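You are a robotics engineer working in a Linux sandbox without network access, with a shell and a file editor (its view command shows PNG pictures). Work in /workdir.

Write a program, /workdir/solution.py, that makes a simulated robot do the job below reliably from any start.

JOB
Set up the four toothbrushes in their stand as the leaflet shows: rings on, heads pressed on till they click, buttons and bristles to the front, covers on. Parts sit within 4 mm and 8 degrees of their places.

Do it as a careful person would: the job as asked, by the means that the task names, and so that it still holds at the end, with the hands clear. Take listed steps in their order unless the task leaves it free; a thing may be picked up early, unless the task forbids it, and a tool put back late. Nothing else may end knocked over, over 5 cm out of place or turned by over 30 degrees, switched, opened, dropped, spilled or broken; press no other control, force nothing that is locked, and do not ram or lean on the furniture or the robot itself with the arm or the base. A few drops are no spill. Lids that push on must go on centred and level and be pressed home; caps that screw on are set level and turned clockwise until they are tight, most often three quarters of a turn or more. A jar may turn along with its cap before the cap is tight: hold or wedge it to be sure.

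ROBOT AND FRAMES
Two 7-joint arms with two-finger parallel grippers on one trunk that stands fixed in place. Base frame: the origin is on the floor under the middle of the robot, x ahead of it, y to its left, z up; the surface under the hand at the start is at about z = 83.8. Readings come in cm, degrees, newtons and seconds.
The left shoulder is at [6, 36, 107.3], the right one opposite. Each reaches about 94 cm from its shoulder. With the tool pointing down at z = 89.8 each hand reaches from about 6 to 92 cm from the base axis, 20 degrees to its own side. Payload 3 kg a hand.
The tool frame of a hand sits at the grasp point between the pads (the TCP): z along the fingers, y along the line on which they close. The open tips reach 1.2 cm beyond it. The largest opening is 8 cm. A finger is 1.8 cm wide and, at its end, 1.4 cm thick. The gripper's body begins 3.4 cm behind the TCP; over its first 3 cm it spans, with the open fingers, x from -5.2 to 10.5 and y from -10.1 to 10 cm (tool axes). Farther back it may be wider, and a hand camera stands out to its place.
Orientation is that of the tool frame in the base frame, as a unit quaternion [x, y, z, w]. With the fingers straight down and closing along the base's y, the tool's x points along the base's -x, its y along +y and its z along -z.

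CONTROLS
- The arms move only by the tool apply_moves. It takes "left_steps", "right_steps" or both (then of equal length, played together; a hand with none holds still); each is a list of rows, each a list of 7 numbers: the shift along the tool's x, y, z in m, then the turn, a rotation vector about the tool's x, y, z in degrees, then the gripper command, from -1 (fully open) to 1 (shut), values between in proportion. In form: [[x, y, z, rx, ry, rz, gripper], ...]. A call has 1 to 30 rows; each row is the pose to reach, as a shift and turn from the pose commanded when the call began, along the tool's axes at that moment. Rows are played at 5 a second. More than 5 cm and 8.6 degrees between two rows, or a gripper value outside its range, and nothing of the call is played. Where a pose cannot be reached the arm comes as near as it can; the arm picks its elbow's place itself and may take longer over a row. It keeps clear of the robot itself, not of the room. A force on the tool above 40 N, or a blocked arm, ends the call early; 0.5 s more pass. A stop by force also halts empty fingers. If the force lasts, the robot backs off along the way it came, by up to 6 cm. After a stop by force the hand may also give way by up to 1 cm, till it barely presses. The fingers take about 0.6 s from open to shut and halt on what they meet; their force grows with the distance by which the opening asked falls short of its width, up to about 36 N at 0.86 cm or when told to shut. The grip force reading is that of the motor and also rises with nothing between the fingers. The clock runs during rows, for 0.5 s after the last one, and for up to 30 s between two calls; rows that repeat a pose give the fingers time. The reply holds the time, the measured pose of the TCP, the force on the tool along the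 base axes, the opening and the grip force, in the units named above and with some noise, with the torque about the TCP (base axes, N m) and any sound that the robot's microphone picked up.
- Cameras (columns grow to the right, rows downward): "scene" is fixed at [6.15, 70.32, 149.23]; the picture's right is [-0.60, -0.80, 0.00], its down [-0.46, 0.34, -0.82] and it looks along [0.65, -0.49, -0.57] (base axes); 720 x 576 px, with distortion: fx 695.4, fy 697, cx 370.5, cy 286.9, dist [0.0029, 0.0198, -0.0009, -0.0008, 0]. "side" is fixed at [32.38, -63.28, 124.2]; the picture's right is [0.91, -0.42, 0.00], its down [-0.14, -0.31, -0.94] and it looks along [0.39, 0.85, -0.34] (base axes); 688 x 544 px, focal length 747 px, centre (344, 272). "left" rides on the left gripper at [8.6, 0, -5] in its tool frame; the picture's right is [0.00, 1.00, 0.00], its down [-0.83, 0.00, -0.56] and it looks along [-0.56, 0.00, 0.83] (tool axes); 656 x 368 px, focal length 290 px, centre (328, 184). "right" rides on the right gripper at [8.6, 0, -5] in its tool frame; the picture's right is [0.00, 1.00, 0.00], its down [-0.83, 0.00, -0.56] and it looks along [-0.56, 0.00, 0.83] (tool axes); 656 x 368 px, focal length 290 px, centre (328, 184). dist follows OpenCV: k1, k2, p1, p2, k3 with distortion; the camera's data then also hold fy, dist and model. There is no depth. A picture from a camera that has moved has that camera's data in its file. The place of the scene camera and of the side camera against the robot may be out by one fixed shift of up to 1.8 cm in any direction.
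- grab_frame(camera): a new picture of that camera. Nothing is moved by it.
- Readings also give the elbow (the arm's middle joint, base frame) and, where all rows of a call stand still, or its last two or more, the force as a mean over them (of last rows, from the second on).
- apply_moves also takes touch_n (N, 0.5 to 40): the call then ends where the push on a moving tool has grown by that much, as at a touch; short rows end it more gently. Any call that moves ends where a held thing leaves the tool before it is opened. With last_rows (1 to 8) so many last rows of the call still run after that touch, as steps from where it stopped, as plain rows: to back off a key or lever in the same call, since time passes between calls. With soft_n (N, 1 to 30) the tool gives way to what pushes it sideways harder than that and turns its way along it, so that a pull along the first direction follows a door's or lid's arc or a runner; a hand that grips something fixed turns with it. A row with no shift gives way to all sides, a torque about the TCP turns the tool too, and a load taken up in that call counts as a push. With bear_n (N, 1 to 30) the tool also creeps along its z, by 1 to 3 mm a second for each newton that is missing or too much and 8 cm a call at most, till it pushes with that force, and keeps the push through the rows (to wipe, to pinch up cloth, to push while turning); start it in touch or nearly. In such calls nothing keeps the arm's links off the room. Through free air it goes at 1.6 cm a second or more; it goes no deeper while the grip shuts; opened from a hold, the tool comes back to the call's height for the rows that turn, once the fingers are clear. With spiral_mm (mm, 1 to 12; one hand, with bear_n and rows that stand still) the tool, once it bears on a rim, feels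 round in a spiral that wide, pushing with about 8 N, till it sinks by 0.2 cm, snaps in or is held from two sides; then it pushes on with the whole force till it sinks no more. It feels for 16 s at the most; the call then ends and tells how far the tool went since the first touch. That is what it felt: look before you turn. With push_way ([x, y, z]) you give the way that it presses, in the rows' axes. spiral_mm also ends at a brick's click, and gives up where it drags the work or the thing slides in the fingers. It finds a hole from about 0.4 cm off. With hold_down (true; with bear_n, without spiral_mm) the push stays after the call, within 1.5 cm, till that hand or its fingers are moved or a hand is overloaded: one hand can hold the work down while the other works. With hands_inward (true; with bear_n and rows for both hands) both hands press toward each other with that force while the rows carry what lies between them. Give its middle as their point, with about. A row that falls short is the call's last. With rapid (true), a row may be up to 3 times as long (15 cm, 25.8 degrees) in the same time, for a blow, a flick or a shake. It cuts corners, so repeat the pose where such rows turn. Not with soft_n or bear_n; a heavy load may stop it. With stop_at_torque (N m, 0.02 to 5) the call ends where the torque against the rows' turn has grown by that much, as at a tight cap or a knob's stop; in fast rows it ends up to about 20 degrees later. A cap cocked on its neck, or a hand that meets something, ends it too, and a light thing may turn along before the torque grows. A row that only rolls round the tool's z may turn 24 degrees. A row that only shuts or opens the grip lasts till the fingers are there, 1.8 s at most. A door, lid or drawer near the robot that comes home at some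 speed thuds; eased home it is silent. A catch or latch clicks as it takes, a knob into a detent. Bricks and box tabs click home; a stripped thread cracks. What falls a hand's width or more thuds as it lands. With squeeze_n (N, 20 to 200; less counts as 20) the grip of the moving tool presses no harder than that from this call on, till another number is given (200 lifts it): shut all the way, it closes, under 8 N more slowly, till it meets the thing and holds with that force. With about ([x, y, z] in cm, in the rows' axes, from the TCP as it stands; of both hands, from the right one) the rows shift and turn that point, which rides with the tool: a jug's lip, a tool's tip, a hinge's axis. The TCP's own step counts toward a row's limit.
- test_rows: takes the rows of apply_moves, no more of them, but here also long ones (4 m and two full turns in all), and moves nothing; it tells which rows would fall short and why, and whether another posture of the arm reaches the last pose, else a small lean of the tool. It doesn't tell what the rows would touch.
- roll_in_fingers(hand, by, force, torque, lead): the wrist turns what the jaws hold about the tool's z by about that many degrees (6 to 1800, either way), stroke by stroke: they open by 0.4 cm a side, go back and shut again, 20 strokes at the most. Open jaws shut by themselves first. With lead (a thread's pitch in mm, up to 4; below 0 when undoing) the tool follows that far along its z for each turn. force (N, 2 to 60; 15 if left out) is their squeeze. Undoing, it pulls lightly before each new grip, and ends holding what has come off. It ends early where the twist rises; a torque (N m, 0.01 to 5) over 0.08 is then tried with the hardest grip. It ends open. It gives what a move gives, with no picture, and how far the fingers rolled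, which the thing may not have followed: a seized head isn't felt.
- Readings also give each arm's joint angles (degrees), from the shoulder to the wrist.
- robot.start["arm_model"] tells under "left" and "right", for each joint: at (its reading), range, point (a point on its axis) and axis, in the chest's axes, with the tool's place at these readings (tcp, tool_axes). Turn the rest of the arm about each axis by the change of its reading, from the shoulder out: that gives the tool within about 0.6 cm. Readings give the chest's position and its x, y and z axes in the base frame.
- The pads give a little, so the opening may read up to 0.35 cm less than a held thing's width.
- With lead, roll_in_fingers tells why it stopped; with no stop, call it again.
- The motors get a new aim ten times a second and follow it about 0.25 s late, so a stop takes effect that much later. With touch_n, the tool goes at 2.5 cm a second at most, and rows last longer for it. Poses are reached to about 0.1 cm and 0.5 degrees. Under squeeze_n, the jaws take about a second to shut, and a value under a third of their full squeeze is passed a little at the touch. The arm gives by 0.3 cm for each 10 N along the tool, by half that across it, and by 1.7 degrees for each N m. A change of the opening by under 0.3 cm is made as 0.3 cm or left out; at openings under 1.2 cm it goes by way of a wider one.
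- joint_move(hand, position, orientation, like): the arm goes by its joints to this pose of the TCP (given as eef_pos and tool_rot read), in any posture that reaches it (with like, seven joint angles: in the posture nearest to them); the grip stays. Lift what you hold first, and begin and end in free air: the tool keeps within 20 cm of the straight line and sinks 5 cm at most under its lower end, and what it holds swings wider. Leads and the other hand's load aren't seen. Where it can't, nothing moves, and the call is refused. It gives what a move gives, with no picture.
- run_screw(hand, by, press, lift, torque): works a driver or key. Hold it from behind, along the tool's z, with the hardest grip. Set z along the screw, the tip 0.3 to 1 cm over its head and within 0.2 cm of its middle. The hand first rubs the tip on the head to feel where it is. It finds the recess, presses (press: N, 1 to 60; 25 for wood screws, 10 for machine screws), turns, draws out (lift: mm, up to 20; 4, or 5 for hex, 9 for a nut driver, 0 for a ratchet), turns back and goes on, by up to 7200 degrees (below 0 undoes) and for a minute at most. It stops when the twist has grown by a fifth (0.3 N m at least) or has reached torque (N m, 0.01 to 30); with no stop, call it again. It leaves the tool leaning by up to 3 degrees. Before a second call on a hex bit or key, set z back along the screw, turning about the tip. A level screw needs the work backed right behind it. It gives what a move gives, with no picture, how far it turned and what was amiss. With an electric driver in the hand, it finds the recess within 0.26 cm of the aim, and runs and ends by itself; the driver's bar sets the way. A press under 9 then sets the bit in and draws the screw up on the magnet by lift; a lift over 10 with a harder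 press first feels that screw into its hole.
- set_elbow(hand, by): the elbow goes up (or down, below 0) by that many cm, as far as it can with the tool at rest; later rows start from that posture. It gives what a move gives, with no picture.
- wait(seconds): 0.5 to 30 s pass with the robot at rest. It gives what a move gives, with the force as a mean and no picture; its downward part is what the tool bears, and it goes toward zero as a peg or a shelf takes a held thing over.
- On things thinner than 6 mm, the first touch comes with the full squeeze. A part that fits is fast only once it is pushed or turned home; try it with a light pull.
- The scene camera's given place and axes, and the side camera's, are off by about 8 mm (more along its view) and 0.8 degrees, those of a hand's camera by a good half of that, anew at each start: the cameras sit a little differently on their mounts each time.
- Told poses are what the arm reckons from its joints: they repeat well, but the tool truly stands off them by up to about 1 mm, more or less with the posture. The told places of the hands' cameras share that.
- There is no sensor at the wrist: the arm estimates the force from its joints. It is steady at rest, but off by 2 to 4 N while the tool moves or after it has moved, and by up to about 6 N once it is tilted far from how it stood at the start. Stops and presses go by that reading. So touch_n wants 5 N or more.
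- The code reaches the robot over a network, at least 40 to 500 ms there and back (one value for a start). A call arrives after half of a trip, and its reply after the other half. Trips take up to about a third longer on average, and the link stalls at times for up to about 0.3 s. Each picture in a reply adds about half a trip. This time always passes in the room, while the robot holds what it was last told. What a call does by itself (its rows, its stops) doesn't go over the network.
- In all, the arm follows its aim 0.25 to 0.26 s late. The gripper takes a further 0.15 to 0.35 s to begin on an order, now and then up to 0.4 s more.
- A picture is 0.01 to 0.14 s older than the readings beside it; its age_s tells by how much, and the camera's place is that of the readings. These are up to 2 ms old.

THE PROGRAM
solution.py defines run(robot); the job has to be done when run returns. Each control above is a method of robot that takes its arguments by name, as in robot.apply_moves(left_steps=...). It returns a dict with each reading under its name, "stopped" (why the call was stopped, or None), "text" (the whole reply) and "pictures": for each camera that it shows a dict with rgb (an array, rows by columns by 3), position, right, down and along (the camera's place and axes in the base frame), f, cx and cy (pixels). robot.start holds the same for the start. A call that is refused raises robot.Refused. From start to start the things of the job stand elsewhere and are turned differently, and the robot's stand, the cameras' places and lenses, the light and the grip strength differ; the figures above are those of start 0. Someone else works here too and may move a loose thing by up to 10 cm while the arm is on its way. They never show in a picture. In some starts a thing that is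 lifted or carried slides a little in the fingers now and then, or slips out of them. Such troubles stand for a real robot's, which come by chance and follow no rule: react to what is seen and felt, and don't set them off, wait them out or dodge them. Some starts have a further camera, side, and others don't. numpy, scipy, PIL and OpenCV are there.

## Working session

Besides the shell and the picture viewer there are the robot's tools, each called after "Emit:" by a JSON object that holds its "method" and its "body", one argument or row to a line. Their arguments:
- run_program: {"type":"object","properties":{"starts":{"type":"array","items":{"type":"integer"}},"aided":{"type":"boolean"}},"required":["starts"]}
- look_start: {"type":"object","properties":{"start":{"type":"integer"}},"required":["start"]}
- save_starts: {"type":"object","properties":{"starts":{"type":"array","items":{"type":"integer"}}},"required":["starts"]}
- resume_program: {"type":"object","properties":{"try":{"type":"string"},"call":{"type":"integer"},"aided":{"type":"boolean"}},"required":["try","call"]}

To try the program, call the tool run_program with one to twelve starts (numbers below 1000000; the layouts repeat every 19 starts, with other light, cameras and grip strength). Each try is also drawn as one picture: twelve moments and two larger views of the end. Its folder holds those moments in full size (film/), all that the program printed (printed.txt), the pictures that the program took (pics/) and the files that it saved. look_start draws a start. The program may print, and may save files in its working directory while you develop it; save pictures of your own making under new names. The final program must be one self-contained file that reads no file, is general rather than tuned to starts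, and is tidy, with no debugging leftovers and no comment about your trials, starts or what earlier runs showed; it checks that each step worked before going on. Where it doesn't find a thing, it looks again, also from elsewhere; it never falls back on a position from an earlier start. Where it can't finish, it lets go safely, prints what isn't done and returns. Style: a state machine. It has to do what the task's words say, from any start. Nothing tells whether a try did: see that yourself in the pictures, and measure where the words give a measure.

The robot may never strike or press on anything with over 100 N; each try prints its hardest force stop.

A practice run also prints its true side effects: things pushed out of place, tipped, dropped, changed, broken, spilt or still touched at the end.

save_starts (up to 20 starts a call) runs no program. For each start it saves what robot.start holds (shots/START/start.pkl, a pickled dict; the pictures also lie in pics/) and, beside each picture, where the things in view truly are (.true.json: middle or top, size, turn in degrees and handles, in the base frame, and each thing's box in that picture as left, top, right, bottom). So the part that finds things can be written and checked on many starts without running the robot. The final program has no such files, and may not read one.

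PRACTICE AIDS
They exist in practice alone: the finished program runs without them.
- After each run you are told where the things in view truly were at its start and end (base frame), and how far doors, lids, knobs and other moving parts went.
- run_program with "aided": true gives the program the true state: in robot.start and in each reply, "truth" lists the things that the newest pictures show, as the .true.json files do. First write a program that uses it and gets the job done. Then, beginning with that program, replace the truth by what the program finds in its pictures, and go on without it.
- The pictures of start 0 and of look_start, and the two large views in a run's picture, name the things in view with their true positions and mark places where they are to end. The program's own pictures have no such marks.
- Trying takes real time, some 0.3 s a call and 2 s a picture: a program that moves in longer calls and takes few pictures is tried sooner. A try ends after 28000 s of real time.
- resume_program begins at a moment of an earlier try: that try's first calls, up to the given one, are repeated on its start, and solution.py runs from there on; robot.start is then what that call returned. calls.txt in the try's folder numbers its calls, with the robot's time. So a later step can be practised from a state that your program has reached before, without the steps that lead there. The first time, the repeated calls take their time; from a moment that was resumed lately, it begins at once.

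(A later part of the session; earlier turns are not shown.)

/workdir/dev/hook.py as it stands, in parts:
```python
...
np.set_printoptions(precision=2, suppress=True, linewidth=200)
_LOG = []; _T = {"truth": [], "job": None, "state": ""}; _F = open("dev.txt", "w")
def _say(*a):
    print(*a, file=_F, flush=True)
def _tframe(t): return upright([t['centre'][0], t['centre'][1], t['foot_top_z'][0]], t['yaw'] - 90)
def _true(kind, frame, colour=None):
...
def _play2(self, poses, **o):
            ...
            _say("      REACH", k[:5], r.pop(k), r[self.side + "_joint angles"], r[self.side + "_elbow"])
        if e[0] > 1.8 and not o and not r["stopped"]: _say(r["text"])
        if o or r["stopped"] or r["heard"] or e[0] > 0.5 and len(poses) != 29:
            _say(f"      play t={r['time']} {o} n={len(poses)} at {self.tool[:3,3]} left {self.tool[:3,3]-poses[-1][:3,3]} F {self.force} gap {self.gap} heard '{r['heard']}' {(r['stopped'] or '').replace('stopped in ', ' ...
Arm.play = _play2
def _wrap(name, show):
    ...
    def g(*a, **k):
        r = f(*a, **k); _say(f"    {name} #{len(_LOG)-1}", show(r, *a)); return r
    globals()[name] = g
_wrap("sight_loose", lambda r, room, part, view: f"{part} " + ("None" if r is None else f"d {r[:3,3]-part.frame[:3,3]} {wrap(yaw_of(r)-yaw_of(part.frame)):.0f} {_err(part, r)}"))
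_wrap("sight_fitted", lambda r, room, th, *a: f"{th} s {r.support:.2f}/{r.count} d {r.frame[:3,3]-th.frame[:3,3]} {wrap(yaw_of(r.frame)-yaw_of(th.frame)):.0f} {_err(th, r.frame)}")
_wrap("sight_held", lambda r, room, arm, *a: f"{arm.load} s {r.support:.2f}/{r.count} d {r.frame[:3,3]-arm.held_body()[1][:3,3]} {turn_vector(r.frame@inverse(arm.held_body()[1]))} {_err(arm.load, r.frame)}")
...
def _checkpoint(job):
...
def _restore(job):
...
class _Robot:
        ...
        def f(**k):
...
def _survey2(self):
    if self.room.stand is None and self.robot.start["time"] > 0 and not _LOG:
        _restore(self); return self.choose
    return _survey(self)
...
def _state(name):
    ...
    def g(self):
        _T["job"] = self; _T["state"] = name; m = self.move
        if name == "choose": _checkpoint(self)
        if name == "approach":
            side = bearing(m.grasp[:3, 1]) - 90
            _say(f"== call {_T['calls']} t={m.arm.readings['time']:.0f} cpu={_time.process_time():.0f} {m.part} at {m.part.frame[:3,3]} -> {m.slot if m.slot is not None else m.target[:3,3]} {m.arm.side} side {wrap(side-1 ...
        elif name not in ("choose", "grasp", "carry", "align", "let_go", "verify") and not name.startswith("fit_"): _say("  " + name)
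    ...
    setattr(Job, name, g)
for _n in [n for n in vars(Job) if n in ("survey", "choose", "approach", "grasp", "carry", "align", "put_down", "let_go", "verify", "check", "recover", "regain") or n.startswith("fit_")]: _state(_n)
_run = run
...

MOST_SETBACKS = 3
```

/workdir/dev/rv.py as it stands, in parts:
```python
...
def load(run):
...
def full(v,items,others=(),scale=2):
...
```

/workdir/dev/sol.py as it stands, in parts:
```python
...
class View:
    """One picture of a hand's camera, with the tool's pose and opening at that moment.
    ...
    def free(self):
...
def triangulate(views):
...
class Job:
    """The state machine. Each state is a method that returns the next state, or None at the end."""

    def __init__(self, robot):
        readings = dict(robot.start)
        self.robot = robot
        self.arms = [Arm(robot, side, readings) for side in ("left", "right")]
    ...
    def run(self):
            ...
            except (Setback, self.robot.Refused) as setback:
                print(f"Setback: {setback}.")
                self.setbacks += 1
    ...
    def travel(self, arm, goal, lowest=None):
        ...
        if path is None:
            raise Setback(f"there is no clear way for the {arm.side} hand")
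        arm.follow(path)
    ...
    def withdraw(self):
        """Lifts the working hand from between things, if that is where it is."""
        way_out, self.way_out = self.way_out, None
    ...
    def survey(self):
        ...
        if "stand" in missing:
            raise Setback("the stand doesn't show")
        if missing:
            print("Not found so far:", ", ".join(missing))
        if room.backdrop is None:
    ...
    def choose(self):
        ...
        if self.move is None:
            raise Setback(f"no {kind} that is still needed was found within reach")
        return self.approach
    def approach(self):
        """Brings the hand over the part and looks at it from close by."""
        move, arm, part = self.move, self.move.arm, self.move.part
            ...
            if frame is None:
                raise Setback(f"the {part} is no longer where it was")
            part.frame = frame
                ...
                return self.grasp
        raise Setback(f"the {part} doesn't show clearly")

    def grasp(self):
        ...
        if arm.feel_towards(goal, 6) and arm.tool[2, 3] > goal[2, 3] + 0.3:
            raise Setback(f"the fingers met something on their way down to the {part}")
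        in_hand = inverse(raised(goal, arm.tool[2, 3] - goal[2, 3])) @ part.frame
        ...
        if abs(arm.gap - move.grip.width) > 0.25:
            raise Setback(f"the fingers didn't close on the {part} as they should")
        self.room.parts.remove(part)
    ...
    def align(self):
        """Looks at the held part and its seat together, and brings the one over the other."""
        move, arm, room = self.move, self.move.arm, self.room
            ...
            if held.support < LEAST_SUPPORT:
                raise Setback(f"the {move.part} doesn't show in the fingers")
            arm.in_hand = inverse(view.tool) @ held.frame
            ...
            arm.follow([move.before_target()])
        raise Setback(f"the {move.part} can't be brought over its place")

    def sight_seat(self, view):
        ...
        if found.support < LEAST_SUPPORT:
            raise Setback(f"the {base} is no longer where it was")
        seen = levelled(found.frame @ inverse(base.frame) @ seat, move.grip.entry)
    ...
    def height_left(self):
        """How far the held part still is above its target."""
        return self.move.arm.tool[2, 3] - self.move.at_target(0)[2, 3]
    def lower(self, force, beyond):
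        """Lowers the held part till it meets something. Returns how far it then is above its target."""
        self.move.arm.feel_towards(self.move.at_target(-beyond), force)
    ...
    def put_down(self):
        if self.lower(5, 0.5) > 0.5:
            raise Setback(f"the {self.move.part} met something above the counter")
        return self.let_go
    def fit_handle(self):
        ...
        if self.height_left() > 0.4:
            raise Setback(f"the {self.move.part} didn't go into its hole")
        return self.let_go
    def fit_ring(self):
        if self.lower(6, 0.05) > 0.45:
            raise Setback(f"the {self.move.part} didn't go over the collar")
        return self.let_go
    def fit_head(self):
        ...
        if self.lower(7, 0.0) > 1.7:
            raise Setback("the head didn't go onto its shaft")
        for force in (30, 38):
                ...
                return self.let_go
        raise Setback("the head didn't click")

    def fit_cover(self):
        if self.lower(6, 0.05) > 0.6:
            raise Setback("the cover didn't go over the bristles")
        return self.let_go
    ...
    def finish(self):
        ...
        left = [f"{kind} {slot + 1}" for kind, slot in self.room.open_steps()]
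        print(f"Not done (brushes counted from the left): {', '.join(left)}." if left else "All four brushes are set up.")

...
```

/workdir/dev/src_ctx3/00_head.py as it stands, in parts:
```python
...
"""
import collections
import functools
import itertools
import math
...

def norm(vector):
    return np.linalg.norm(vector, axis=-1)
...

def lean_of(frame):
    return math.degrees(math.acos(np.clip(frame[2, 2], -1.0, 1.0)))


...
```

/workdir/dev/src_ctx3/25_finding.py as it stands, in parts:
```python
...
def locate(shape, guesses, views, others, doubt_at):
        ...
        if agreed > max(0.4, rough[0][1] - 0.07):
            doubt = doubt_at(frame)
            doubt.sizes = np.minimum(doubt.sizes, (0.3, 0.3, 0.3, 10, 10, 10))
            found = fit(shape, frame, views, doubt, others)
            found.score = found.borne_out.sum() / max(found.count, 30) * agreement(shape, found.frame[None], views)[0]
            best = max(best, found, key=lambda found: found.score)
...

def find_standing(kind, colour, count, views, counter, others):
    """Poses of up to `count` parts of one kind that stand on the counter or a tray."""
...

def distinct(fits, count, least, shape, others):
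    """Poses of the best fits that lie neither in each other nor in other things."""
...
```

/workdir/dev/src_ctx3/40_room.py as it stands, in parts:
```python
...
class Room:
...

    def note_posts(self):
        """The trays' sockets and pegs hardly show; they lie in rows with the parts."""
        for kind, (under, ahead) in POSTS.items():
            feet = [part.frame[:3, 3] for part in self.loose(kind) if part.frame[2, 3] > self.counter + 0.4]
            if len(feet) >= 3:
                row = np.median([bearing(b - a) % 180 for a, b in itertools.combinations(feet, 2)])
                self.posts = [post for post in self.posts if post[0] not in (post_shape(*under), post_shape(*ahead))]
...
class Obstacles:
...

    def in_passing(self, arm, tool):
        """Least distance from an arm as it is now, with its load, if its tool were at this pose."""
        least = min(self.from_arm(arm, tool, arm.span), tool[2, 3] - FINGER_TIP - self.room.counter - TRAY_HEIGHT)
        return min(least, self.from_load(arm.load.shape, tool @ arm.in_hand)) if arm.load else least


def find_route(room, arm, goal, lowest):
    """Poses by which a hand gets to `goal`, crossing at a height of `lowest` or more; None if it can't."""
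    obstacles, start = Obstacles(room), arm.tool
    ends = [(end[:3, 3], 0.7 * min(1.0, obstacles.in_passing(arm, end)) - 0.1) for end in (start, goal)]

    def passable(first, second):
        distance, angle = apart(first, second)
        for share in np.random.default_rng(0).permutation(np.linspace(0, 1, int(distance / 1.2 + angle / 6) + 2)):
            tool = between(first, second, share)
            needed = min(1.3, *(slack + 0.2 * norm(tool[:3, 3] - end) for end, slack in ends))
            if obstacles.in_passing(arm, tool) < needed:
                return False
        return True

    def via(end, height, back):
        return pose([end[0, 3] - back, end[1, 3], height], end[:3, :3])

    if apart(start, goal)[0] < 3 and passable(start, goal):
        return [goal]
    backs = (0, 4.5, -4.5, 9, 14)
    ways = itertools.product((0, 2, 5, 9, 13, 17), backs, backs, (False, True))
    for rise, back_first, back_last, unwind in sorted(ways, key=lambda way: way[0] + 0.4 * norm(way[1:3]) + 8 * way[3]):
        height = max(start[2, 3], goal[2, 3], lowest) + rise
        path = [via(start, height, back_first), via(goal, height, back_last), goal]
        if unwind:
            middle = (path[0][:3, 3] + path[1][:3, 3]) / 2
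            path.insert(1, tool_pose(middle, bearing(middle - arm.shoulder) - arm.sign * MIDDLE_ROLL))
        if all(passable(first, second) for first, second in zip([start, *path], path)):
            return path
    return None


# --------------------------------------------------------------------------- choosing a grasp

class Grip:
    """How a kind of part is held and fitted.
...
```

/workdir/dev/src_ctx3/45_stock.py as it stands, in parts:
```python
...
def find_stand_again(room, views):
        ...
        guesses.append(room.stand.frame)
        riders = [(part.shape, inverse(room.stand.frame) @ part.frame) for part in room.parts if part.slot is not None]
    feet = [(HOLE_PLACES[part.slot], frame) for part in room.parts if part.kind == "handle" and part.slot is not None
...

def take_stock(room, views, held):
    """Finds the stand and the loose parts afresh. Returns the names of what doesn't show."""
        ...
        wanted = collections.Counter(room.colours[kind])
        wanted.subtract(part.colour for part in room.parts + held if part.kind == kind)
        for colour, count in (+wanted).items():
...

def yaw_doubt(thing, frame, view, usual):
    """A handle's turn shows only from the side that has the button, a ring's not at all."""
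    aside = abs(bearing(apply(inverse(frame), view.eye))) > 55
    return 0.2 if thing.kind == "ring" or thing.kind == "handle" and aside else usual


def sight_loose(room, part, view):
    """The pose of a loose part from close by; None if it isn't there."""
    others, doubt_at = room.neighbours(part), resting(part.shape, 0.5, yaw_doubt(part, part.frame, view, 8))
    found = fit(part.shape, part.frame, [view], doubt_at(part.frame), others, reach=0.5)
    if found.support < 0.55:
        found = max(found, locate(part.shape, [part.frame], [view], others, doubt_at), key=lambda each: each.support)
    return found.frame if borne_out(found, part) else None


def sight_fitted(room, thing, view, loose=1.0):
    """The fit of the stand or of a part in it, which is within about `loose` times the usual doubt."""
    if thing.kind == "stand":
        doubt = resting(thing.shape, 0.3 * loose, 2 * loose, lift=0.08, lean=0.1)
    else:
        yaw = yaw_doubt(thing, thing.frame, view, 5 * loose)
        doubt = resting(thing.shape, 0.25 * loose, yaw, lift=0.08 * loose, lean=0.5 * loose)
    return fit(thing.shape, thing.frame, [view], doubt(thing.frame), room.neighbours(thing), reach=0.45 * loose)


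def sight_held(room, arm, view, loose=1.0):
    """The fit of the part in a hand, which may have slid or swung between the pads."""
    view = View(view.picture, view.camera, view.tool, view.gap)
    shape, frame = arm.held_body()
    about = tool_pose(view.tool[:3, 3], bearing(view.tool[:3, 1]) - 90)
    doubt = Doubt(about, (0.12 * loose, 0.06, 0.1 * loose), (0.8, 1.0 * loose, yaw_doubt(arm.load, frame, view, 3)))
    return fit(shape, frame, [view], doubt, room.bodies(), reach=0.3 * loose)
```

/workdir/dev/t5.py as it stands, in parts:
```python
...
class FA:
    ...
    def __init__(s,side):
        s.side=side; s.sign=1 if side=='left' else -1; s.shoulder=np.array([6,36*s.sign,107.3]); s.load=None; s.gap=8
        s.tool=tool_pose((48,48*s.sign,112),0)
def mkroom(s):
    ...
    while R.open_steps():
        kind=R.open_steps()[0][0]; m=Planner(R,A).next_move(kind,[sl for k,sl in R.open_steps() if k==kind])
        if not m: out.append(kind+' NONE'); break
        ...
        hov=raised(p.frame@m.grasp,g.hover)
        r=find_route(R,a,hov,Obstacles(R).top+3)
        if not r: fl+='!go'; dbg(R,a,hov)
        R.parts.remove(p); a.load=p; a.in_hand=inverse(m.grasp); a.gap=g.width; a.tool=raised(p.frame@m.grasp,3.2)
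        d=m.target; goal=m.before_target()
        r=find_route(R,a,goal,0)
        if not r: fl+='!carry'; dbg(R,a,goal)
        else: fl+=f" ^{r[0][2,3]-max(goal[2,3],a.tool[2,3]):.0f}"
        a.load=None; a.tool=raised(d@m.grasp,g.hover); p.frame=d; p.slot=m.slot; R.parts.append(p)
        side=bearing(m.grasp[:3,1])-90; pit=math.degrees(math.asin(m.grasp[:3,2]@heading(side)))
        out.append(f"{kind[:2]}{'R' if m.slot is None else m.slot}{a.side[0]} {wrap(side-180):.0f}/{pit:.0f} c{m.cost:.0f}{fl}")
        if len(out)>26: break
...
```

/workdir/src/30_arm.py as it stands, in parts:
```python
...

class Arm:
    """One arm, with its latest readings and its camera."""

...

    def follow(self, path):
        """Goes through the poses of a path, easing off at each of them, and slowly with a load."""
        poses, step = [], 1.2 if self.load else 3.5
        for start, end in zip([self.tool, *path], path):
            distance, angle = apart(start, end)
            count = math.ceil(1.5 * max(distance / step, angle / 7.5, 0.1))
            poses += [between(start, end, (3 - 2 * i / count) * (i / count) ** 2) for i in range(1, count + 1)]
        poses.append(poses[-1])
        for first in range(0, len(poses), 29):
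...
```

```bash
cd /workdir && python3 - <<'E'
def sub(path, old, new, count=1):
    s=open(path).read(); assert s.count(old)>=1, (path, old); open(path,'w').write(s.replace(old,new,count))
def between_marks(path, start, end, new):
    s=open(path).read(); a=s.index(start); b=s.index(end,a) if end else len(s); open(path,'w').write(s[:a]+new+s[b:])

# ---------------- head
sub('src/00_head.py','''def lean_of(frame):
    return math.degrees(math.acos(np.clip(frame[2, 2], -1.0, 1.0)))
''','''def lying(frame):
    return frame[2, 2] < 0.75
''')
sub('src/00_head.py','''def norm(vector):''','''def spun(frame, angle):
    """The pose turned about the upright line through its origin."""
    return pose(frame[:3, 3], turn(UP * angle) @ frame[:3, :3])


def norm(vector):''')

# ---------------- arm
sub('src/30_arm.py','''class Arm:
''','''def paced(path, step):
    """Poses a row apart along a path, `step` apart at the most, easing off at both its ends."""
    ends = np.cumsum([0, *(max(distance / step, angle / 7.5, 0.05) for distance, angle in map(apart, path, path[1:]))])
    shares = np.linspace(0, 1, math.ceil(1.5 * ends[-1]) + 1)[1:]
    marks = np.interp((3 - 2 * shares) * shares ** 2 * ends[-1], ends, range(len(path)))
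    legs = np.minimum(marks.astype(int), len(path) - 2)
    return [between(path[leg], path[leg + 1], mark - leg) for leg, mark in zip(legs, marks)]


class Arm:
''')
between_marks('src/30_arm.py','    def follow(self, path):','        poses.append(poses[-1])','''    def follow(self, path):
        """Goes through the poses of a path: slowly with a load, else briskly from corner to corner."""
        if self.load:
            poses = paced([self.tool, *path], 1.2)
        else:
            poses = [each for leg in zip([self.tool, *path], path) for each in paced(leg, 3.5)]
''')

# ---------------- finding
between_marks('src/25_finding.py','def find_standing(','def distinct(','''def standing_fits(kind, colour, count, views, counter, others):
    heights, width, yaws, least = LOOKS[kind]
    shape, tray, fits = shape_of(kind, colour), counter + TRAY_HEIGHT, []
    for place in peaks(colour_votes(views, colour, tray + np.array(heights), width), count + 5, 0.06, 2.0):
        foot = [*place, level_at(place, views, counter)]
        guesses = [upright(foot, yaw) @ pose(-shape.core * [1, 1, 0]) for yaw in yaws]
        fits.append(locate(shape, guesses, views, others, resting(shape, 0.4, 15)))
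        if len(distinct(fits, count, 1.6 * least, shape, others)) == count:
            break
    return fits


def lying_fits(colour, views, counter, others):
    """Fits of a handle that has fallen over; it shows as a stripe of its colour."""
    shape, grid, fits = shape_of("handle", colour), level_grid(GRID_STEP), []
    for level in (counter + 1.3, counter + 2.8):
        votes = np.maximum(colour_votes(views, colour, [level + 0.4], 0.6), 0)
        for middle in peaks(blurred(votes, 2.0), 3, 0.03, 8.0):
            for _ in range(3):
                near = norm(grid - middle) < 7
                middle = np.average(grid[near], axis=0, weights=votes[near] ** 2 + 1e-9)
            along = np.linalg.eigh(np.cov(grid[near].T, aweights=votes[near] ** 2 + 1e-9))[1][:, 1]
            guesses = [upright([*middle, level], bearing(way)) @ pose(rotation=turn((0, 90, 0)))
                       @ upright(-shape.core, roll) for way in (along, -along) for roll in range(0, 360, 90)]
            fits.append(locate(shape, guesses, views, others, resting(shape, 0.6, 5, lift=0.5, lean=5)))
    return fits


def find_parts(kind, colour, count, views, counter, others):
    """Poses of up to `count` parts of one kind on the counter or a tray."""
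    shape, least = shape_of(kind, colour), LOOKS[kind][3]
    fits = standing_fits(kind, colour, count, views, counter, others)
    if kind == "handle" and not distinct(fits, count, 1.6 * least, shape, others):
        fits += lying_fits(colour, views, counter, others)
    return distinct(fits, count, least, shape, others)


''')

# ---------------- room
sub('src/40_room.py','''            feet = [part.frame[:3, 3] for part in self.loose(kind) if part.frame[2, 3] > self.counter + 0.4]
''','''            feet = [part.frame[:3, 3] for part in self.loose(kind)
                    if part.frame[2, 3] > self.counter + 0.4 and not lying(part.frame)]
''')
between_marks('src/40_room.py','    def in_passing(self','# --------------------------------------------------------------------------- choosing','''    def in_passing(self, arm, tool):
        """The room that an arm would have with its tool at this pose. Its load may pass closer to things."""
        least = min(self.from_arm(arm, tool, arm.span), tool[2, 3] - FINGER_TIP - self.room.counter - TRAY_HEIGHT)
        return min(least, self.from_load(arm.load.shape, tool @ arm.in_hand) + 0.6) if arm.load else least


CLEARANCE = 1.3


def stations(first, second):
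    """Poses from one to the other, near enough together to check the way by them."""
    distance, angle = apart(first, second)
    return [between(first, second, share) for share in np.linspace(0, 1, int(distance / 1.2 + angle / 6) + 2)]


def draped(obstacles, arm, path):
    """The path let down as far as there is room, so that a load that slips has not far to fall."""
    poses = [tool for first, second in zip([arm.tool, *path], path) for tool in stations(first, second)]
    places = np.array([tool[:3, 3] for tool in poses])
    lows = places[:, 2].copy()
    for index, tool in enumerate(poses[1:-1], 1):
        drop = 0.0
        while (spare := obstacles.in_passing(arm, raised(tool, -drop)) - CLEARANCE) > 0.1:
            lows[index] = places[index, 2] - drop
            drop += min(0.7 * spare + 0.05, 1.2)
    run = np.cumsum([0, *(max(norm((b - a)[:2, 3]), apart(a, b)[1] / 5) for a, b in zip(poses, poses[1:]))])
    heights = (lows - 1.5 * np.maximum(np.abs(run[:, None] - run) - 1.3, 0)).max(1)
    return [raised(tool, min(0.0, height - tool[2, 3])) for tool, height in zip(poses, heights)]


def find_route(room, arm, goal):
    """Poses by which a hand gets to `goal`; None if it can't. An empty hand crosses over everything."""
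    obstacles, start = Obstacles(room), arm.tool
    lowest = max(start[2, 3], goal[2, 3], 0 if arm.load else obstacles.top + 3.5)
    ends = [(end[:3, 3], 0.7 * min(CLEARANCE, obstacles.in_passing(arm, end)) - 0.1) for end in (start, goal)]

    def passable(first, second):
        return all(obstacles.in_passing(arm, tool)
                   >= min(CLEARANCE, *(slack + 0.2 * norm(tool[:3, 3] - end) for end, slack in ends))
                   for tool in np.random.default_rng(0).permutation(stations(first, second)))

    def via(end, height, back):
        return pose([end[0, 3] - back, end[1, 3], height], end[:3, :3])

    if apart(start, goal)[0] < 3 and passable(start, goal):
        return [goal]
    backs = (0, 4.5, -4.5, 9, 14)
    ways = itertools.product((0, 0.8, 2, 5, 9, 13, 17), backs, backs, (False, True))
    for rise, back_first, back_last, unwind in sorted(ways, key=lambda way: way[0] + 0.4 * norm(way[1:3]) + 8 * way[3]):
        path = [via(start, lowest + rise, back_first), via(goal, lowest + rise, back_last), goal]
        if unwind:
            middle = (path[0][:3, 3] + path[1][:3, 3]) / 2
            path.insert(1, tool_pose(middle, bearing(middle - arm.shoulder) - arm.sign * MIDDLE_ROLL))
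        if all(passable(first, second) for first, second in zip([start, *path], path)):
            return draped(obstacles, arm, path) if arm.load else path
    return None


''')
between_marks('src/40_room.py','class Grip:',None,'''@dataclasses.dataclass(frozen=True)
class Grip:
    """How a kind of part is held and fitted."""

    heights: tuple  # of the tool over the part's foot, at a pitch of 0, 15, and 30 or more
    width: float  # the opening on the part
    opening: float  # the opening before it is taken
    release: float  # the opening after it is let go
    entry: float  # how far above its seat it comes free
    hover: float  # how far above the grasp the hand looks at it
    sides: tuple = (180,)  # bearings of the hand in its frame; 180 has the camera before its front
    spins: tuple = (0,)  # turns that leave it the same
    pitches: tuple = (0, 10, 20, 25, 30, -10, -20)
    short: float = 0.0  # how far short of its axis the tool stays
    aside: float = 0.0  # how far before its seat it is looked at

    def grasp(self, side, pitch):
        """The tool's pose in the part's frame."""
        height = np.interp(abs(pitch), (0, 15, 30), self.heights)
        return tool_pose((0, 0, height), side, pitch) @ pose((0, 0, -self.short))


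GRIPS = {
    "handle": Grip((11.75, 11.94, 12.04), width=2.45, opening=4.4, release=3.4, entry=STAND_HEIGHT - HOLE_FLOOR,
                   hover=6.0, sides=range(0, 360, 15), aside=1.2),
    "ring": Grip((1.3, 1.49, 1.59), width=2.43, opening=3.8, release=3.4, entry=SHAFT_TIP - SHOULDER, hover=4.5,
                 spins=range(0, 360, 15)),
    "head": Grip((4.5, 4.5, 4.45), width=0.72, opening=3.4, release=3.0, entry=SHAFT_TIP - COLLAR, hover=5.8,
                 sides=(180, 170, 190, 158, 202, 145, 215, 0, 15, -15, 32, -32)),
    "cover": Grip((2.2, 2.39, 2.49), width=2.23, opening=3.8, release=3.1, entry=2.25, hover=4.5,
                  spins=(0, 90, 180, 270)),
}
LYING_GRIP = Grip((10.2, 10.2, 10.2), width=2.45, opening=4.6, release=3.8, entry=0.0, hover=6.5,
                  spins=range(0, 360, 10), pitches=(48, 55, 62, 69, -62, -70, -80, -90), short=0.45)
RELAY_COST = 8.0


@dataclasses.dataclass
class Move:
    """Taking a part with one arm to the pose `target`: its seat at `slot`, or the counter if `relay`."""

    arm: Arm
    part: Thing
    grip: Grip
    grasp: np.ndarray
    target: np.ndarray
    way: tuple
    cost: float
    slot: int = 0
    relay: bool = False
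    twists: int = 0

    @property
    def step(self):
        return self.part.kind, self.slot

    def over_part(self):
        return raised(self.part.frame @ self.grasp, self.grip.hover)

    def at_target(self, above):
        """The tool's pose with the held part this far above its target."""
        return raised(self.target, above) @ inverse(self.arm.in_hand)

    def over_target(self):
        return self.at_target(0.8 + (TRAY_HEIGHT if self.relay else self.grip.entry))

    def before_target(self):
        """Where the held part doesn't hide its seat, and shows against something else."""
        tool = self.over_target()
        return shifted(tool, heading(bearing(tool[:3, 1]) + 90) * self.grip.aside * (not self.relay))


def strain(arm, tool, hover):
    """What it costs an arm to have its tool at a pose and above it; infinite if it can't."""
    low, high = Posture(arm.shoulder, tool), Posture(arm.shoulder, raised(tool, hover))
    if not (low.possible and high.possible) or max(low.stretch, high.stretch) > LONGEST_STRETCH - 0.5:
        return np.inf
    return (3 * ramp(high.stretch, 64, LONGEST_STRETCH) ** 2 + 5 * ramp(high.lean, 3, -3)
            + abs(low.roll) / 200 + 2 * ramp(abs(low.roll - MIDDLE_ROLL), ROLL_PLAY - 20, ROLL_PLAY))


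class Planner:
    """Finds the easiest way to get a part from one pose to another. It shuns ways that have failed."""

    def __init__(self, room, arms, failed):
        self.room = room
        self.arms = arms
        self.failed = failed
        self.known = {}

    def options(self, grip, frame, arm, side, pitch):
        """(cost, spin, tool pose) of the ways in which an arm reaches a part at this pose with this grasp."""
        key = (grip, frame.tobytes(), arm.side, side, pitch)
        if key not in self.known:
            tools = [(spin, frame @ grip.grasp(side + spin, pitch)) for spin in grip.spins]
            self.known[key] = self.ranked(arm, grip, [(spin, tool) for spin, tool in tools
                                                      if abs(tool[2, 1]) < 0.1 and tool[2, 2] < 0.1])
        return self.known[key]

    @staticmethod
    def ranked(arm, grip, tools):
        options = [(strain(arm, tool, grip.hover), spin, tool) for spin, tool in tools]
        return sorted((option for option in options if option[0] < np.inf), key=lambda option: option[0])

    @staticmethod
    def first_clear(options, obstacles, arm, grip, gap):
        """Cost and spin of the cheapest option with room for the hand; little room adds to the cost."""
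        best = (np.inf, None)
        for cost, spin, tool in options:
            if cost < best[0]:
                room = min(obstacles.from_arm(arm, raised(tool, rise), gap) for rise in (0, 1.2, 2.5, grip.hover))
                if room > 0.12:
                    best = min(best, (cost + 1.5 * ramp(room, 0.8, 0.0), spin))
        return best

    def direct(self, part, start, end):
        """The easiest move from the pose `start` to the pose `end` with one grasp, or None."""
        grip = LYING_GRIP if lying(start) else GRIPS[part.kind]
        obstacles, ways = Obstacles(self.room, part), []
        for arm, side, pitch in itertools.product(self.arms, grip.sides, grip.pitches):
            taking = self.options(grip, start, arm, side, pitch)
            putting = self.options(grip, end, arm, side, pitch) if taking else []
            if putting:
                way = (str(part), arm.side, side, pitch)
                cost = abs(pitch) / 20 + (pitch < 0) / 2 + 3 * ramp(abs(wrap(side - 180)), 0, 60)
                cost += 3 * self.failed.count(way)
                ways.append((cost + taking[0][0] + putting[0][0], cost, arm, way, taking, putting))
        best = None
        for least, cost, arm, way, taking, putting in sorted(ways, key=lambda each: each[0]):
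            if best and least >= best.cost:
                break
            take_cost, take_spin = self.first_clear(taking, obstacles, arm, grip, grip.opening)
            put_cost, put_spin = self.first_clear(putting, obstacles, arm, grip, grip.release)
            cost += take_cost + put_cost
            if cost < (best.cost if best else np.inf):
                side, pitch = way[2:]
                best = Move(arm, part, grip, grip.grasp(side + take_spin, pitch), spun(end, put_spin - take_spin),
                            way, cost)
        return best

    def bare_spots(self, part, near):
        """Places on the counter with room round them, the nearest first."""
        bare, obstacles, spots = self.room.bare_counter, Obstacles(self.room, part), []
        for point in bare[np.argsort(norm(bare - near))]:
            around = [point + 2.2 * heading(angle) for angle in range(0, 360, 60)]
            if (all(norm(point - spot) > 4 for spot in spots)
                    and all(norm(bare - each).min() < 1.5 for each in around)
                    and norm((obstacles.points - point)[:, :2]).min(initial=np.inf) > 4
                    and obstacles.from_walls(point[None]) > 5):
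                spots.append(point)
                yield point

    def by_relay(self, part, seat):
        """A move that stands the part where a second one can take it to its seat, or None."""
        best, yaws = None, (180,) if part.kind == "ring" or lying(part.frame) else range(90, 271, 30)
        between_arms = (seat[:3, 3] + np.mean([arm.shoulder for arm in self.arms], axis=0) + [60, 0, 0]) / 2
        for point in itertools.islice(self.bare_spots(part, between_arms), 16):
            for yaw in yaws:
                spot = upright(point, yaw)
                first = self.direct(part, part.frame, spot)
                second = first and self.direct(part, spot, seat)
                if second and (best is None or first.cost + second.cost + RELAY_COST < best.cost):
                    best = dataclasses.replace(first, cost=first.cost + second.cost + RELAY_COST, relay=True)
            if best and best.cost < RELAY_COST + 5:
                break
        return best

    def next_move(self, kind, slots):
        """Shares the loose parts out among the slots and gives the hardest of the moves, or None."""
        parts, moves = self.room.loose(kind), {}
        costs = np.full((len(parts), len(slots)), 1000.0)
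        for (row, part), (column, slot) in itertools.product(enumerate(parts), enumerate(slots)):
            if part.colour == self.room.colours[kind][slot]:
                move = None if lying(part.frame) else self.direct(part, part.frame, self.room.seat(kind, slot))
                costs[row, column] = move.cost if move else 2 * RELAY_COST
                moves[row, column] = move
        pairs = [pair for pair in zip(*linear_sum_assignment(costs)) if pair in moves]
        for row, column in sorted(pairs, key=lambda pair: -costs[pair]):
            move = moves[row, column] or self.by_relay(parts[row], self.room.seat(kind, slots[column]))
            if move:
                return dataclasses.replace(move, slot=slots[column])
        return None

    def onward(self, move, to_seat):
        """How a move goes on with the part as it is held now: to its seat or to the counter. Or None."""
        arm, grip, obstacles = move.arm, move.grip, Obstacles(self.room)
        spots = itertools.islice(self.bare_spots(move.part, arm.tool[:3, 3]), 16)
        ends = itertools.chain([(self.room.seat(*move.step), grip.spins, False)] * to_seat,
                               ((pose(point), range(0, 360, 15), True) for point in spots))
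        for end, spins, relay in ends:
            options = self.ranked(arm, grip, [(spin, spun(end, spin) @ inverse(arm.in_hand)) for spin in spins])
            spin = self.first_clear(options, obstacles, arm, grip, grip.release)[1]
            if spin is not None:
                return dataclasses.replace(move, target=spun(end, spin), relay=relay)
        return None
''')
sub('src/00_head.py','import collections\n','import collections\nimport dataclasses\n')

# ---------------- stock
s=open('src/45_stock.py').read().replace('find_standing(','find_parts(')
s=s.replace('''def take_stock(room, views, held):''','''def take_stock(room, views):''').replace("for part in room.parts + held if","for part in room.parts if")
open('src/45_stock.py','w').write(s)
between_marks('src/45_stock.py','def yaw_doubt(',None,'''def yaw_doubt(thing, frame, view, usual):
    """A standing handle's turn shows only from the side that has the button, a ring's not at all."""
    aside = abs(bearing(apply(inverse(frame), view.eye))) > 55 and not lying(frame)
    return 0.2 if thing.kind == "ring" or thing.kind == "handle" and aside else usual


def sight_loose(room, part, view):
    """The pose of a loose part from close by; None if it isn't there."""
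    give = (0.15, 1.5) if lying(part.frame) else ()
    others, doubt_at = room.neighbours(part), resting(part.shape, 0.5, yaw_doubt(part, part.frame, view, 8), *give)
    found = fit(part.shape, part.frame, [view], doubt_at(part.frame), others, reach=0.5)
    if found.support < 0.55:
        found = max(found, locate(part.shape, [part.frame], [view], others, doubt_at), key=lambda each: each.support)
    return found.frame if borne_out(found, part) else None


def sight_fitted(room, thing, view, loose=1.0):
    """The fit of the stand or of a part in it, which is within about `loose` times the usual doubt."""
    if thing.kind == "stand":
        doubt = resting(thing.shape, 0.3 * loose, 2 * loose, lift=0.08, lean=0.1)
    else:
        yaw = yaw_doubt(thing, thing.frame, view, 5 * loose)
        doubt = resting(thing.shape, 0.25 * loose, yaw, lift=0.08 * loose, lean=0.5 * loose)
    return fit(thing.shape, thing.frame, [view], doubt(thing.frame), room.neighbours(thing), reach=0.45 * loose)


def seek_front(part, view):
    """The pose of a part turned to where its button or bristles show best, or else out of sight."""
    frames = np.array([spun(part.frame, angle) for angle in range(0, 360, 4)])
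    return frames[agreement(part.shape, frames, [view]).argmax()]


def sight_held(room, arm, view, slid=False):
    """The fit of the part in a hand. If it has `slid`, it may hang far lower and askew."""
    view = View(view.picture, view.camera, view.tool, view.gap)
    shape, frame = arm.held_body()
    about = tool_pose(view.tool[:3, 3], bearing(view.tool[:3, 1]) - 90)
    doubt = Doubt(about, (0.12, 0.06, 0.1), (0.8, 1.0, yaw_doubt(arm.load, frame, view, 3)))
    found = fit(shape, frame, [view], doubt, room.bodies(), reach=0.3)
    if slid or found.support < 0.5:
        spare = shape.corners[:, 2].max() - inverse(arm.in_hand)[2, 3] + FINGER_TIP
        guesses = [frame @ pose((0, 0, -drop)) for drop in np.arange(0, spare, 0.5)]
        loosely = Doubt(about, (0.3, 0.06, 0.3), (2.0, 5.0, 4 * doubt.sizes[5]))
        rough = locate(shape, guesses, [view], room.bodies(), lambda guess: loosely)
        found = max(found, fit(shape, rough.frame, [view], doubt, room.bodies(), reach=0.3),
                    key=lambda each: each.support)
    return found
''')
sub('src/25_finding.py','''            doubt = doubt_at(frame)
            doubt.sizes = np.minimum(doubt.sizes, (0.3, 0.3, 0.3, 10, 10, 10))
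            found = fit(shape, frame, views, doubt, others)
''','''            doubt = doubt_at(frame)
            narrowed = Doubt(doubt.about, np.minimum(doubt.sizes[:3], 0.3), np.minimum(doubt.sizes[3:], 10))
            found = fit(shape, frame, views, narrowed, others)
''')
E
cat > src/50_job.py <<'E'


# --------------------------------------------------------------------------- the job

SAFE_HEIGHT = 25.0
PARKING = (61.0, 52.0, 27.0)
# For each round of looking and each hand: x, y, azimuth and pitch of its viewpoints.
VIEWPOINTS = (
    {"left": ((63, 62, -20, 0), (64, 52, 10, 0), (66, 42, -45, 0), (67, 30, 0, -25), (66, 18, 45, 0), (66, 8, 0, 15)),
     "right": ((63, -40, 20, 0), (64, -30, -10, 0), (66, -20, 45, 0), (66, -14, 0, -22), (66, -4, -45, 0),
               (66, 2, 0, 15))},
    {"left": ((68, 66, 0, 12), (70, 52, 30, 5), (60, 40, 0, -15), (72, 32, -30, 8), (72, 20, 25, 8), (62, 10, -20, -10)),
     "right": ((68, -44, 0, 12), (70, -32, -30, 5), (60, -22, 0, -15), (72, -14, 30, 8), (68, -2, -25, 10),
               (60, 2, 20, -10))},
)
MOST_SETBACKS = 30
MOST_TRIES = 6


class Job:
    """The state machine. Each state is a method that returns the next state, or None at the end.

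    survey, inspect > choose > approach > grasp > carry > align > fit_... or put_down > let_go
    > verify (> twist > verify) > choose ... > inspect. A Setback in any of them leads to recover.
    """

    def __init__(self, robot):
        readings = dict(robot.start)
        self.robot = robot
        self.arms = [Arm(robot, side, readings) for side in ("left", "right")]
        self.room = Room()
        self.move = None
        self.way_out = None
        self.surveyed = False
        self.inspected = True
        self.setbacks = 0
        self.tries = collections.Counter()
        self.failed_ways = []
        self.flaws = {}

    def run(self):
        state = self.choose
        while state and self.setbacks <= MOST_SETBACKS:
            try:
                state = state()
            except (Setback, self.robot.Refused) as setback:
                print(f"Setback: {setback}.")
                self.setbacks += 1
                self.surveyed = self.inspected = False
                if self.move:
                    self.tries[self.move.step] += 1
                    self.failed_ways.append(self.move.way)
                state = self.recover
        self.finish()

    # ---- getting about

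    def travel(self, arm, goal):
        path = find_route(self.room, arm, goal)
        if path is None:
            raise Setback(f"there is no clear way for the {arm.side} hand")
        arm.follow(path)

    def park(self, arm):
        goal = tool_pose([PARKING[0], PARKING[1] * arm.sign, self.room.counter + PARKING[2]], 0, -12)
        if arm.twisted() and arm.tool[2, 3] > Obstacles(self.room).top + 3:
            arm.untwist(pose([PARKING[0] - 5, arm.tool[1, 3] / 2 + goal[1, 3] / 2, goal[2, 3] + 4], goal[:3, :3]))
        if apart(arm.tool, goal)[0] > 2:
            self.travel(arm, goal)
        if arm.twisted():
            arm.untwist(goal)

    def make_way_for(self, arm):
        for other in self.arms:
            if other is not arm or arm.twisted():
                self.park(other)

    def withdraw(self):
        """Lifts the working hand from between things, if that is where it is."""
        way_out, self.way_out = self.way_out, None
        if way_out is not None:
            self.move.arm.follow([way_out])

    def lift_clear(self, arm, least):
        """Lifts a hand straight up, by `least` and then till it has room, as far as the arm reaches."""
        obstacles, goal = Obstacles(self.room), arm.tool
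        for rise in np.arange(0.4, 9, 0.4):
            done = rise > least and obstacles.in_passing(arm, goal) > CLEARANCE
            if done or not Posture(arm.shoulder, raised(arm.tool, rise)).possible:
                break
            goal = raised(arm.tool, rise)
        arm.follow([goal])

    def look_from(self, arm, tools):
        """Views from those of the poses that the hand can get to."""
        self.make_way_for(arm)
        arm.aim_opening(8)
        for tool in tools:
            path = find_route(self.room, arm, tool)
            if path:
                arm.follow(path)
                yield arm.look()

    def front_views(self):
        """Views of the whole stand from before it, each from another side."""
        stand, choices = self.room.stand.frame, []
        for arm, aside, distance in itertools.product(self.arms, (0, -25, 25, -50, 50), (8, 12)):
            azimuth = yaw_of(stand) + 180 + aside
            tool = tool_pose(stand[:3, 3] + UP * (SAFE_HEIGHT + 1) - distance * heading(azimuth), azimuth, 22)
            choices.append((strain(arm, tool, 0) + abs(aside) / 25 - distance / 8, aside, arm, tool))
        used = set()
        for cost, aside, arm, tool in sorted(choices, key=lambda choice: choice[0]):
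            if cost < np.inf and aside not in used:
                used.add(aside)
                yield from self.look_from(arm, [tool])

    # ---- states: looking and planning

    def survey(self):
        """Finds the stand and all loose parts; the first time it also calibrates the cameras."""
        room, views, missing = self.room, [], []
        for viewpoints in VIEWPOINTS:
            for arm in self.arms:
                views += self.look_from(arm, [tool_pose((x, y, room.counter + SAFE_HEIGHT), azimuth, pitch)
                                              for x, y, azimuth, pitch in viewpoints[arm.side]])
                if not arm.calibrated:
                    points = calibrate([view for view in views if view.camera is arm.camera])
                    if points is not None:
                        arm.calibrated = True
                        room.bare_counter = np.vstack([room.bare_counter, points])
                        room.counter = float(np.median(room.bare_counter[:, 2]))
            missing = take_stock(room, views)
            if not missing and all(arm.calibrated for arm in self.arms):
                break
        if "stand" in missing:
            raise Setback("the stand doesn't show")
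        if missing:
            print("Not found so far:", ", ".join(missing))
        if room.backdrop is None:
            farthest = max(thing.place[0] for thing in room.things())
            room.backdrop = find_backdrop(triangulate(views), room.counter, farthest)
        self.surveyed = True
        return self.choose if self.inspected else self.inspect

    def inspect(self):
        """Makes sure that all that has been fitted is still in its place."""
        room = self.room
        unseen = [part for part in room.parts if part.slot is not None]
        for view in itertools.islice(self.front_views(), 3 if unseen else 0):
            found = sight_fitted(room, room.stand, view, loose=2)
            if found.support < LEAST_SUPPORT:
                raise Setback("the stand is no longer where it was")
            room.shift_thing(room.stand, found.frame)
            unseen = [part for part in unseen if not in_place(room, part, view)]
            if not unseen:
                break
        if unseen:
            room.take_off(unseen)
            raise Setback(f"not in place: {', '.join(map(str, unseen))}")
        self.inspected = True
        return self.choose

    def choose(self):
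        self.move = None
        if not self.surveyed:
            return self.survey
        hopeless = {slot for (_, slot), count in self.tries.items() if count >= MOST_TRIES}
        steps = [(kind, slot) for kind, slot in self.room.open_steps() if slot not in hopeless]
        if not steps:
            return None if self.inspected else self.inspect
        kind = steps[0][0]
        slots = [slot for each, slot in steps if each == kind]
        self.move = Planner(self.room, self.arms, self.failed_ways).next_move(kind, slots)
        if self.move is None:
            self.tries.update({(kind, slot): MOST_TRIES / 2 for slot in slots})
            raise Setback(f"no {kind} that is still needed was found within reach")
        return self.approach

    # ---- states: taking a part to its place

    def approach(self):
        """Brings the hand over the part and looks at it from close by."""
        move, arm, part = self.move, self.move.arm, self.move.part
        self.make_way_for(arm)
        arm.aim_opening(move.grip.opening)
        for _ in range(3):
            self.travel(arm, move.over_part())
            frame = sight_loose(self.room, part, arm.look())
            if frame is None:
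                raise Setback(f"the {part} is no longer where it was")
            part.frame = frame
            if np.all(np.less(apart(arm.tool, move.over_part()), (0.8, 10))):
                return self.grasp
        raise Setback(f"the {part} doesn't show clearly")

    def grasp(self):
        move, arm, part = self.move, self.move.arm, self.move.part
        goal = part.frame @ move.grasp
        arm.follow([move.over_part()])
        self.way_out = arm.tool
        if arm.feel_towards(goal, 6) and arm.tool[2, 3] > goal[2, 3] + 0.3:
            raise Setback(f"the fingers met something on their way down to the {part}")
        in_hand = inverse(raised(goal, arm.tool[2, 3] - goal[2, 3])) @ part.frame
        arm.shut()
        if abs(arm.gap - move.grip.width) > 0.25:
            raise Setback(f"the fingers didn't close on the {part} as they should")
        self.room.parts.remove(part)
        arm.load, arm.in_hand, self.way_out = part, in_hand, None
        arm.follow([raised(arm.tool, 2.9)])
        return self.carry

    def carry(self):
        self.travel(self.move.arm, self.move.before_target())
        return self.align

    def align(self):
        """Looks at the held part and its seat together, and brings the one over the other."""
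        move, arm, room = self.move, self.move.arm, self.room
        for _ in range(4):
            view = arm.look()
            held = sight_held(room, arm, view)
            if held.support < LEAST_SUPPORT:
                raise Setback(f"the {move.part} doesn't show in the fingers")
            arm.in_hand = inverse(view.tool) @ held.frame
            if not move.relay:
                view.load = arm.held_body()
                self.sight_seat(view)
            if np.all(np.less(apart(view.tool @ arm.in_hand, move.before_target() @ arm.in_hand), (0.5, 5))):
                arm.follow([move.over_target()])
                self.way_out = move.at_target(move.grip.hover)
                return self.put_down if move.relay else getattr(self, "fit_" + move.part.kind)
            arm.follow([move.before_target()])
        raise Setback(f"the {move.part} can't be brought over its place")

    def sight_seat(self, view):
        move, room = self.move, self.room
        base, seat = room.base(*move.step), room.seat(*move.step)
        found = sight_fitted(room, base, view)
        if found.support < 0.5:
            found = max(found, sight_fitted(room, base, view, loose=3), key=lambda each: each.support)
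        if found.support < LEAST_SUPPORT:
            raise Setback(f"the {base} is no longer where it was")
        seen = levelled(found.frame @ inverse(base.frame) @ seat, move.grip.entry)
        room.shift_thing(base, found.frame)
        turned = wrap(yaw_of(room.seat(*move.step)) - yaw_of(move.target), 360 / len(move.grip.spins))
        move.target = upright(seen[:3, 3], yaw_of(move.target) + turned * (move.part.kind != "ring"))

    def height_left(self):
        """How far the held part still is above its target."""
        return self.move.arm.tool[2, 3] - self.move.at_target(0)[2, 3]

    def lower(self, force, beyond):
        """Lowers the held part till it meets something. Returns how far it then is above its target."""
        self.move.arm.feel_towards(self.move.at_target(-beyond), force)
        return self.height_left()

    def put_down(self):
        if self.lower(5, 0.5) > 0.5:
            raise Setback(f"the {self.move.part} met something above the counter")
        return self.let_go

    def fit_handle(self):
        if self.lower(6, 0.4) > 1.5:
            self.move.arm.bear_down(10, 3, spiral_mm=5)
        if self.height_left() > 0.4:
            raise Setback(f"the {self.move.part} didn't go into its hole")
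        return self.let_go

    def fit_ring(self):
        if self.lower(6, 0.05) > 0.45:
            raise Setback(f"the {self.move.part} didn't go over the collar")
        return self.let_go

    def fit_head(self):
        move, arm = self.move, self.move.arm
        if self.lower(7, 0.0) > 1.7:
            raise Setback("the head didn't go onto its shaft")
        for force in (30, 36, 39):
            arm.feel_towards(move.at_target(-1.8), force, step=0.15)
            if "snap" in arm.readings["heard"]:
                return self.let_go
        self.flaws[move.step] = "didn't click"
        return self.let_go

    def fit_cover(self):
        if self.lower(6, 0.05) > 0.6:
            raise Setback("the cover didn't go over the bristles")
        return self.let_go

    def let_go(self):
        move, arm, part = self.move, self.move.arm, self.move.part
        part.frame = move.target.copy()
        if not move.relay:
            part.frame[2, 3], part.slot = self.room.seat(*move.step)[2, 3], move.slot
        self.room.parts.append(part)
        self.inspected = self.inspected and move.relay
        self.surveyed = self.surveyed and move.grip is not LYING_GRIP
        arm.open_to(move.grip.release)
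        self.withdraw()
        return self.choose if move.relay else self.verify

    def verify(self):
        """Looks whether the part is in its place and faces the front."""
        move, part, room = self.move, self.move.part, self.room
        view = move.arm.look()
        found = sight_fitted(room, part, view)
        if part.kind == "handle" and found.support_of("button") < LEAST_SUPPORT:
            room.shift_thing(part, seek_front(part, view))
            found = sight_fitted(room, part, view)
        if not borne_out(found, part):
            raise Setback(f"the {part} doesn't show in its place")
        room.shift_thing(part, found.frame)
        if part.kind in ("handle", "head") and abs(room.askew(part)) > 4.5:
            if abs(room.askew_brush(move.slot)) > 1.5 and move.twists < 20:
                return self.twist
            if abs(room.askew(part)) > 8:
                self.flaws[move.step] = "doesn't face the front"
        return self.choose

    def twist(self):
        """Turns a brush in its hole towards the front, as far as the hand can in one stroke."""
        move, arm, room = self.move, self.move.arm, self.room
        handle, obstacles = room.fitted("handle", move.slot), Obstacles(room, move.part)
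        move.twists += 1
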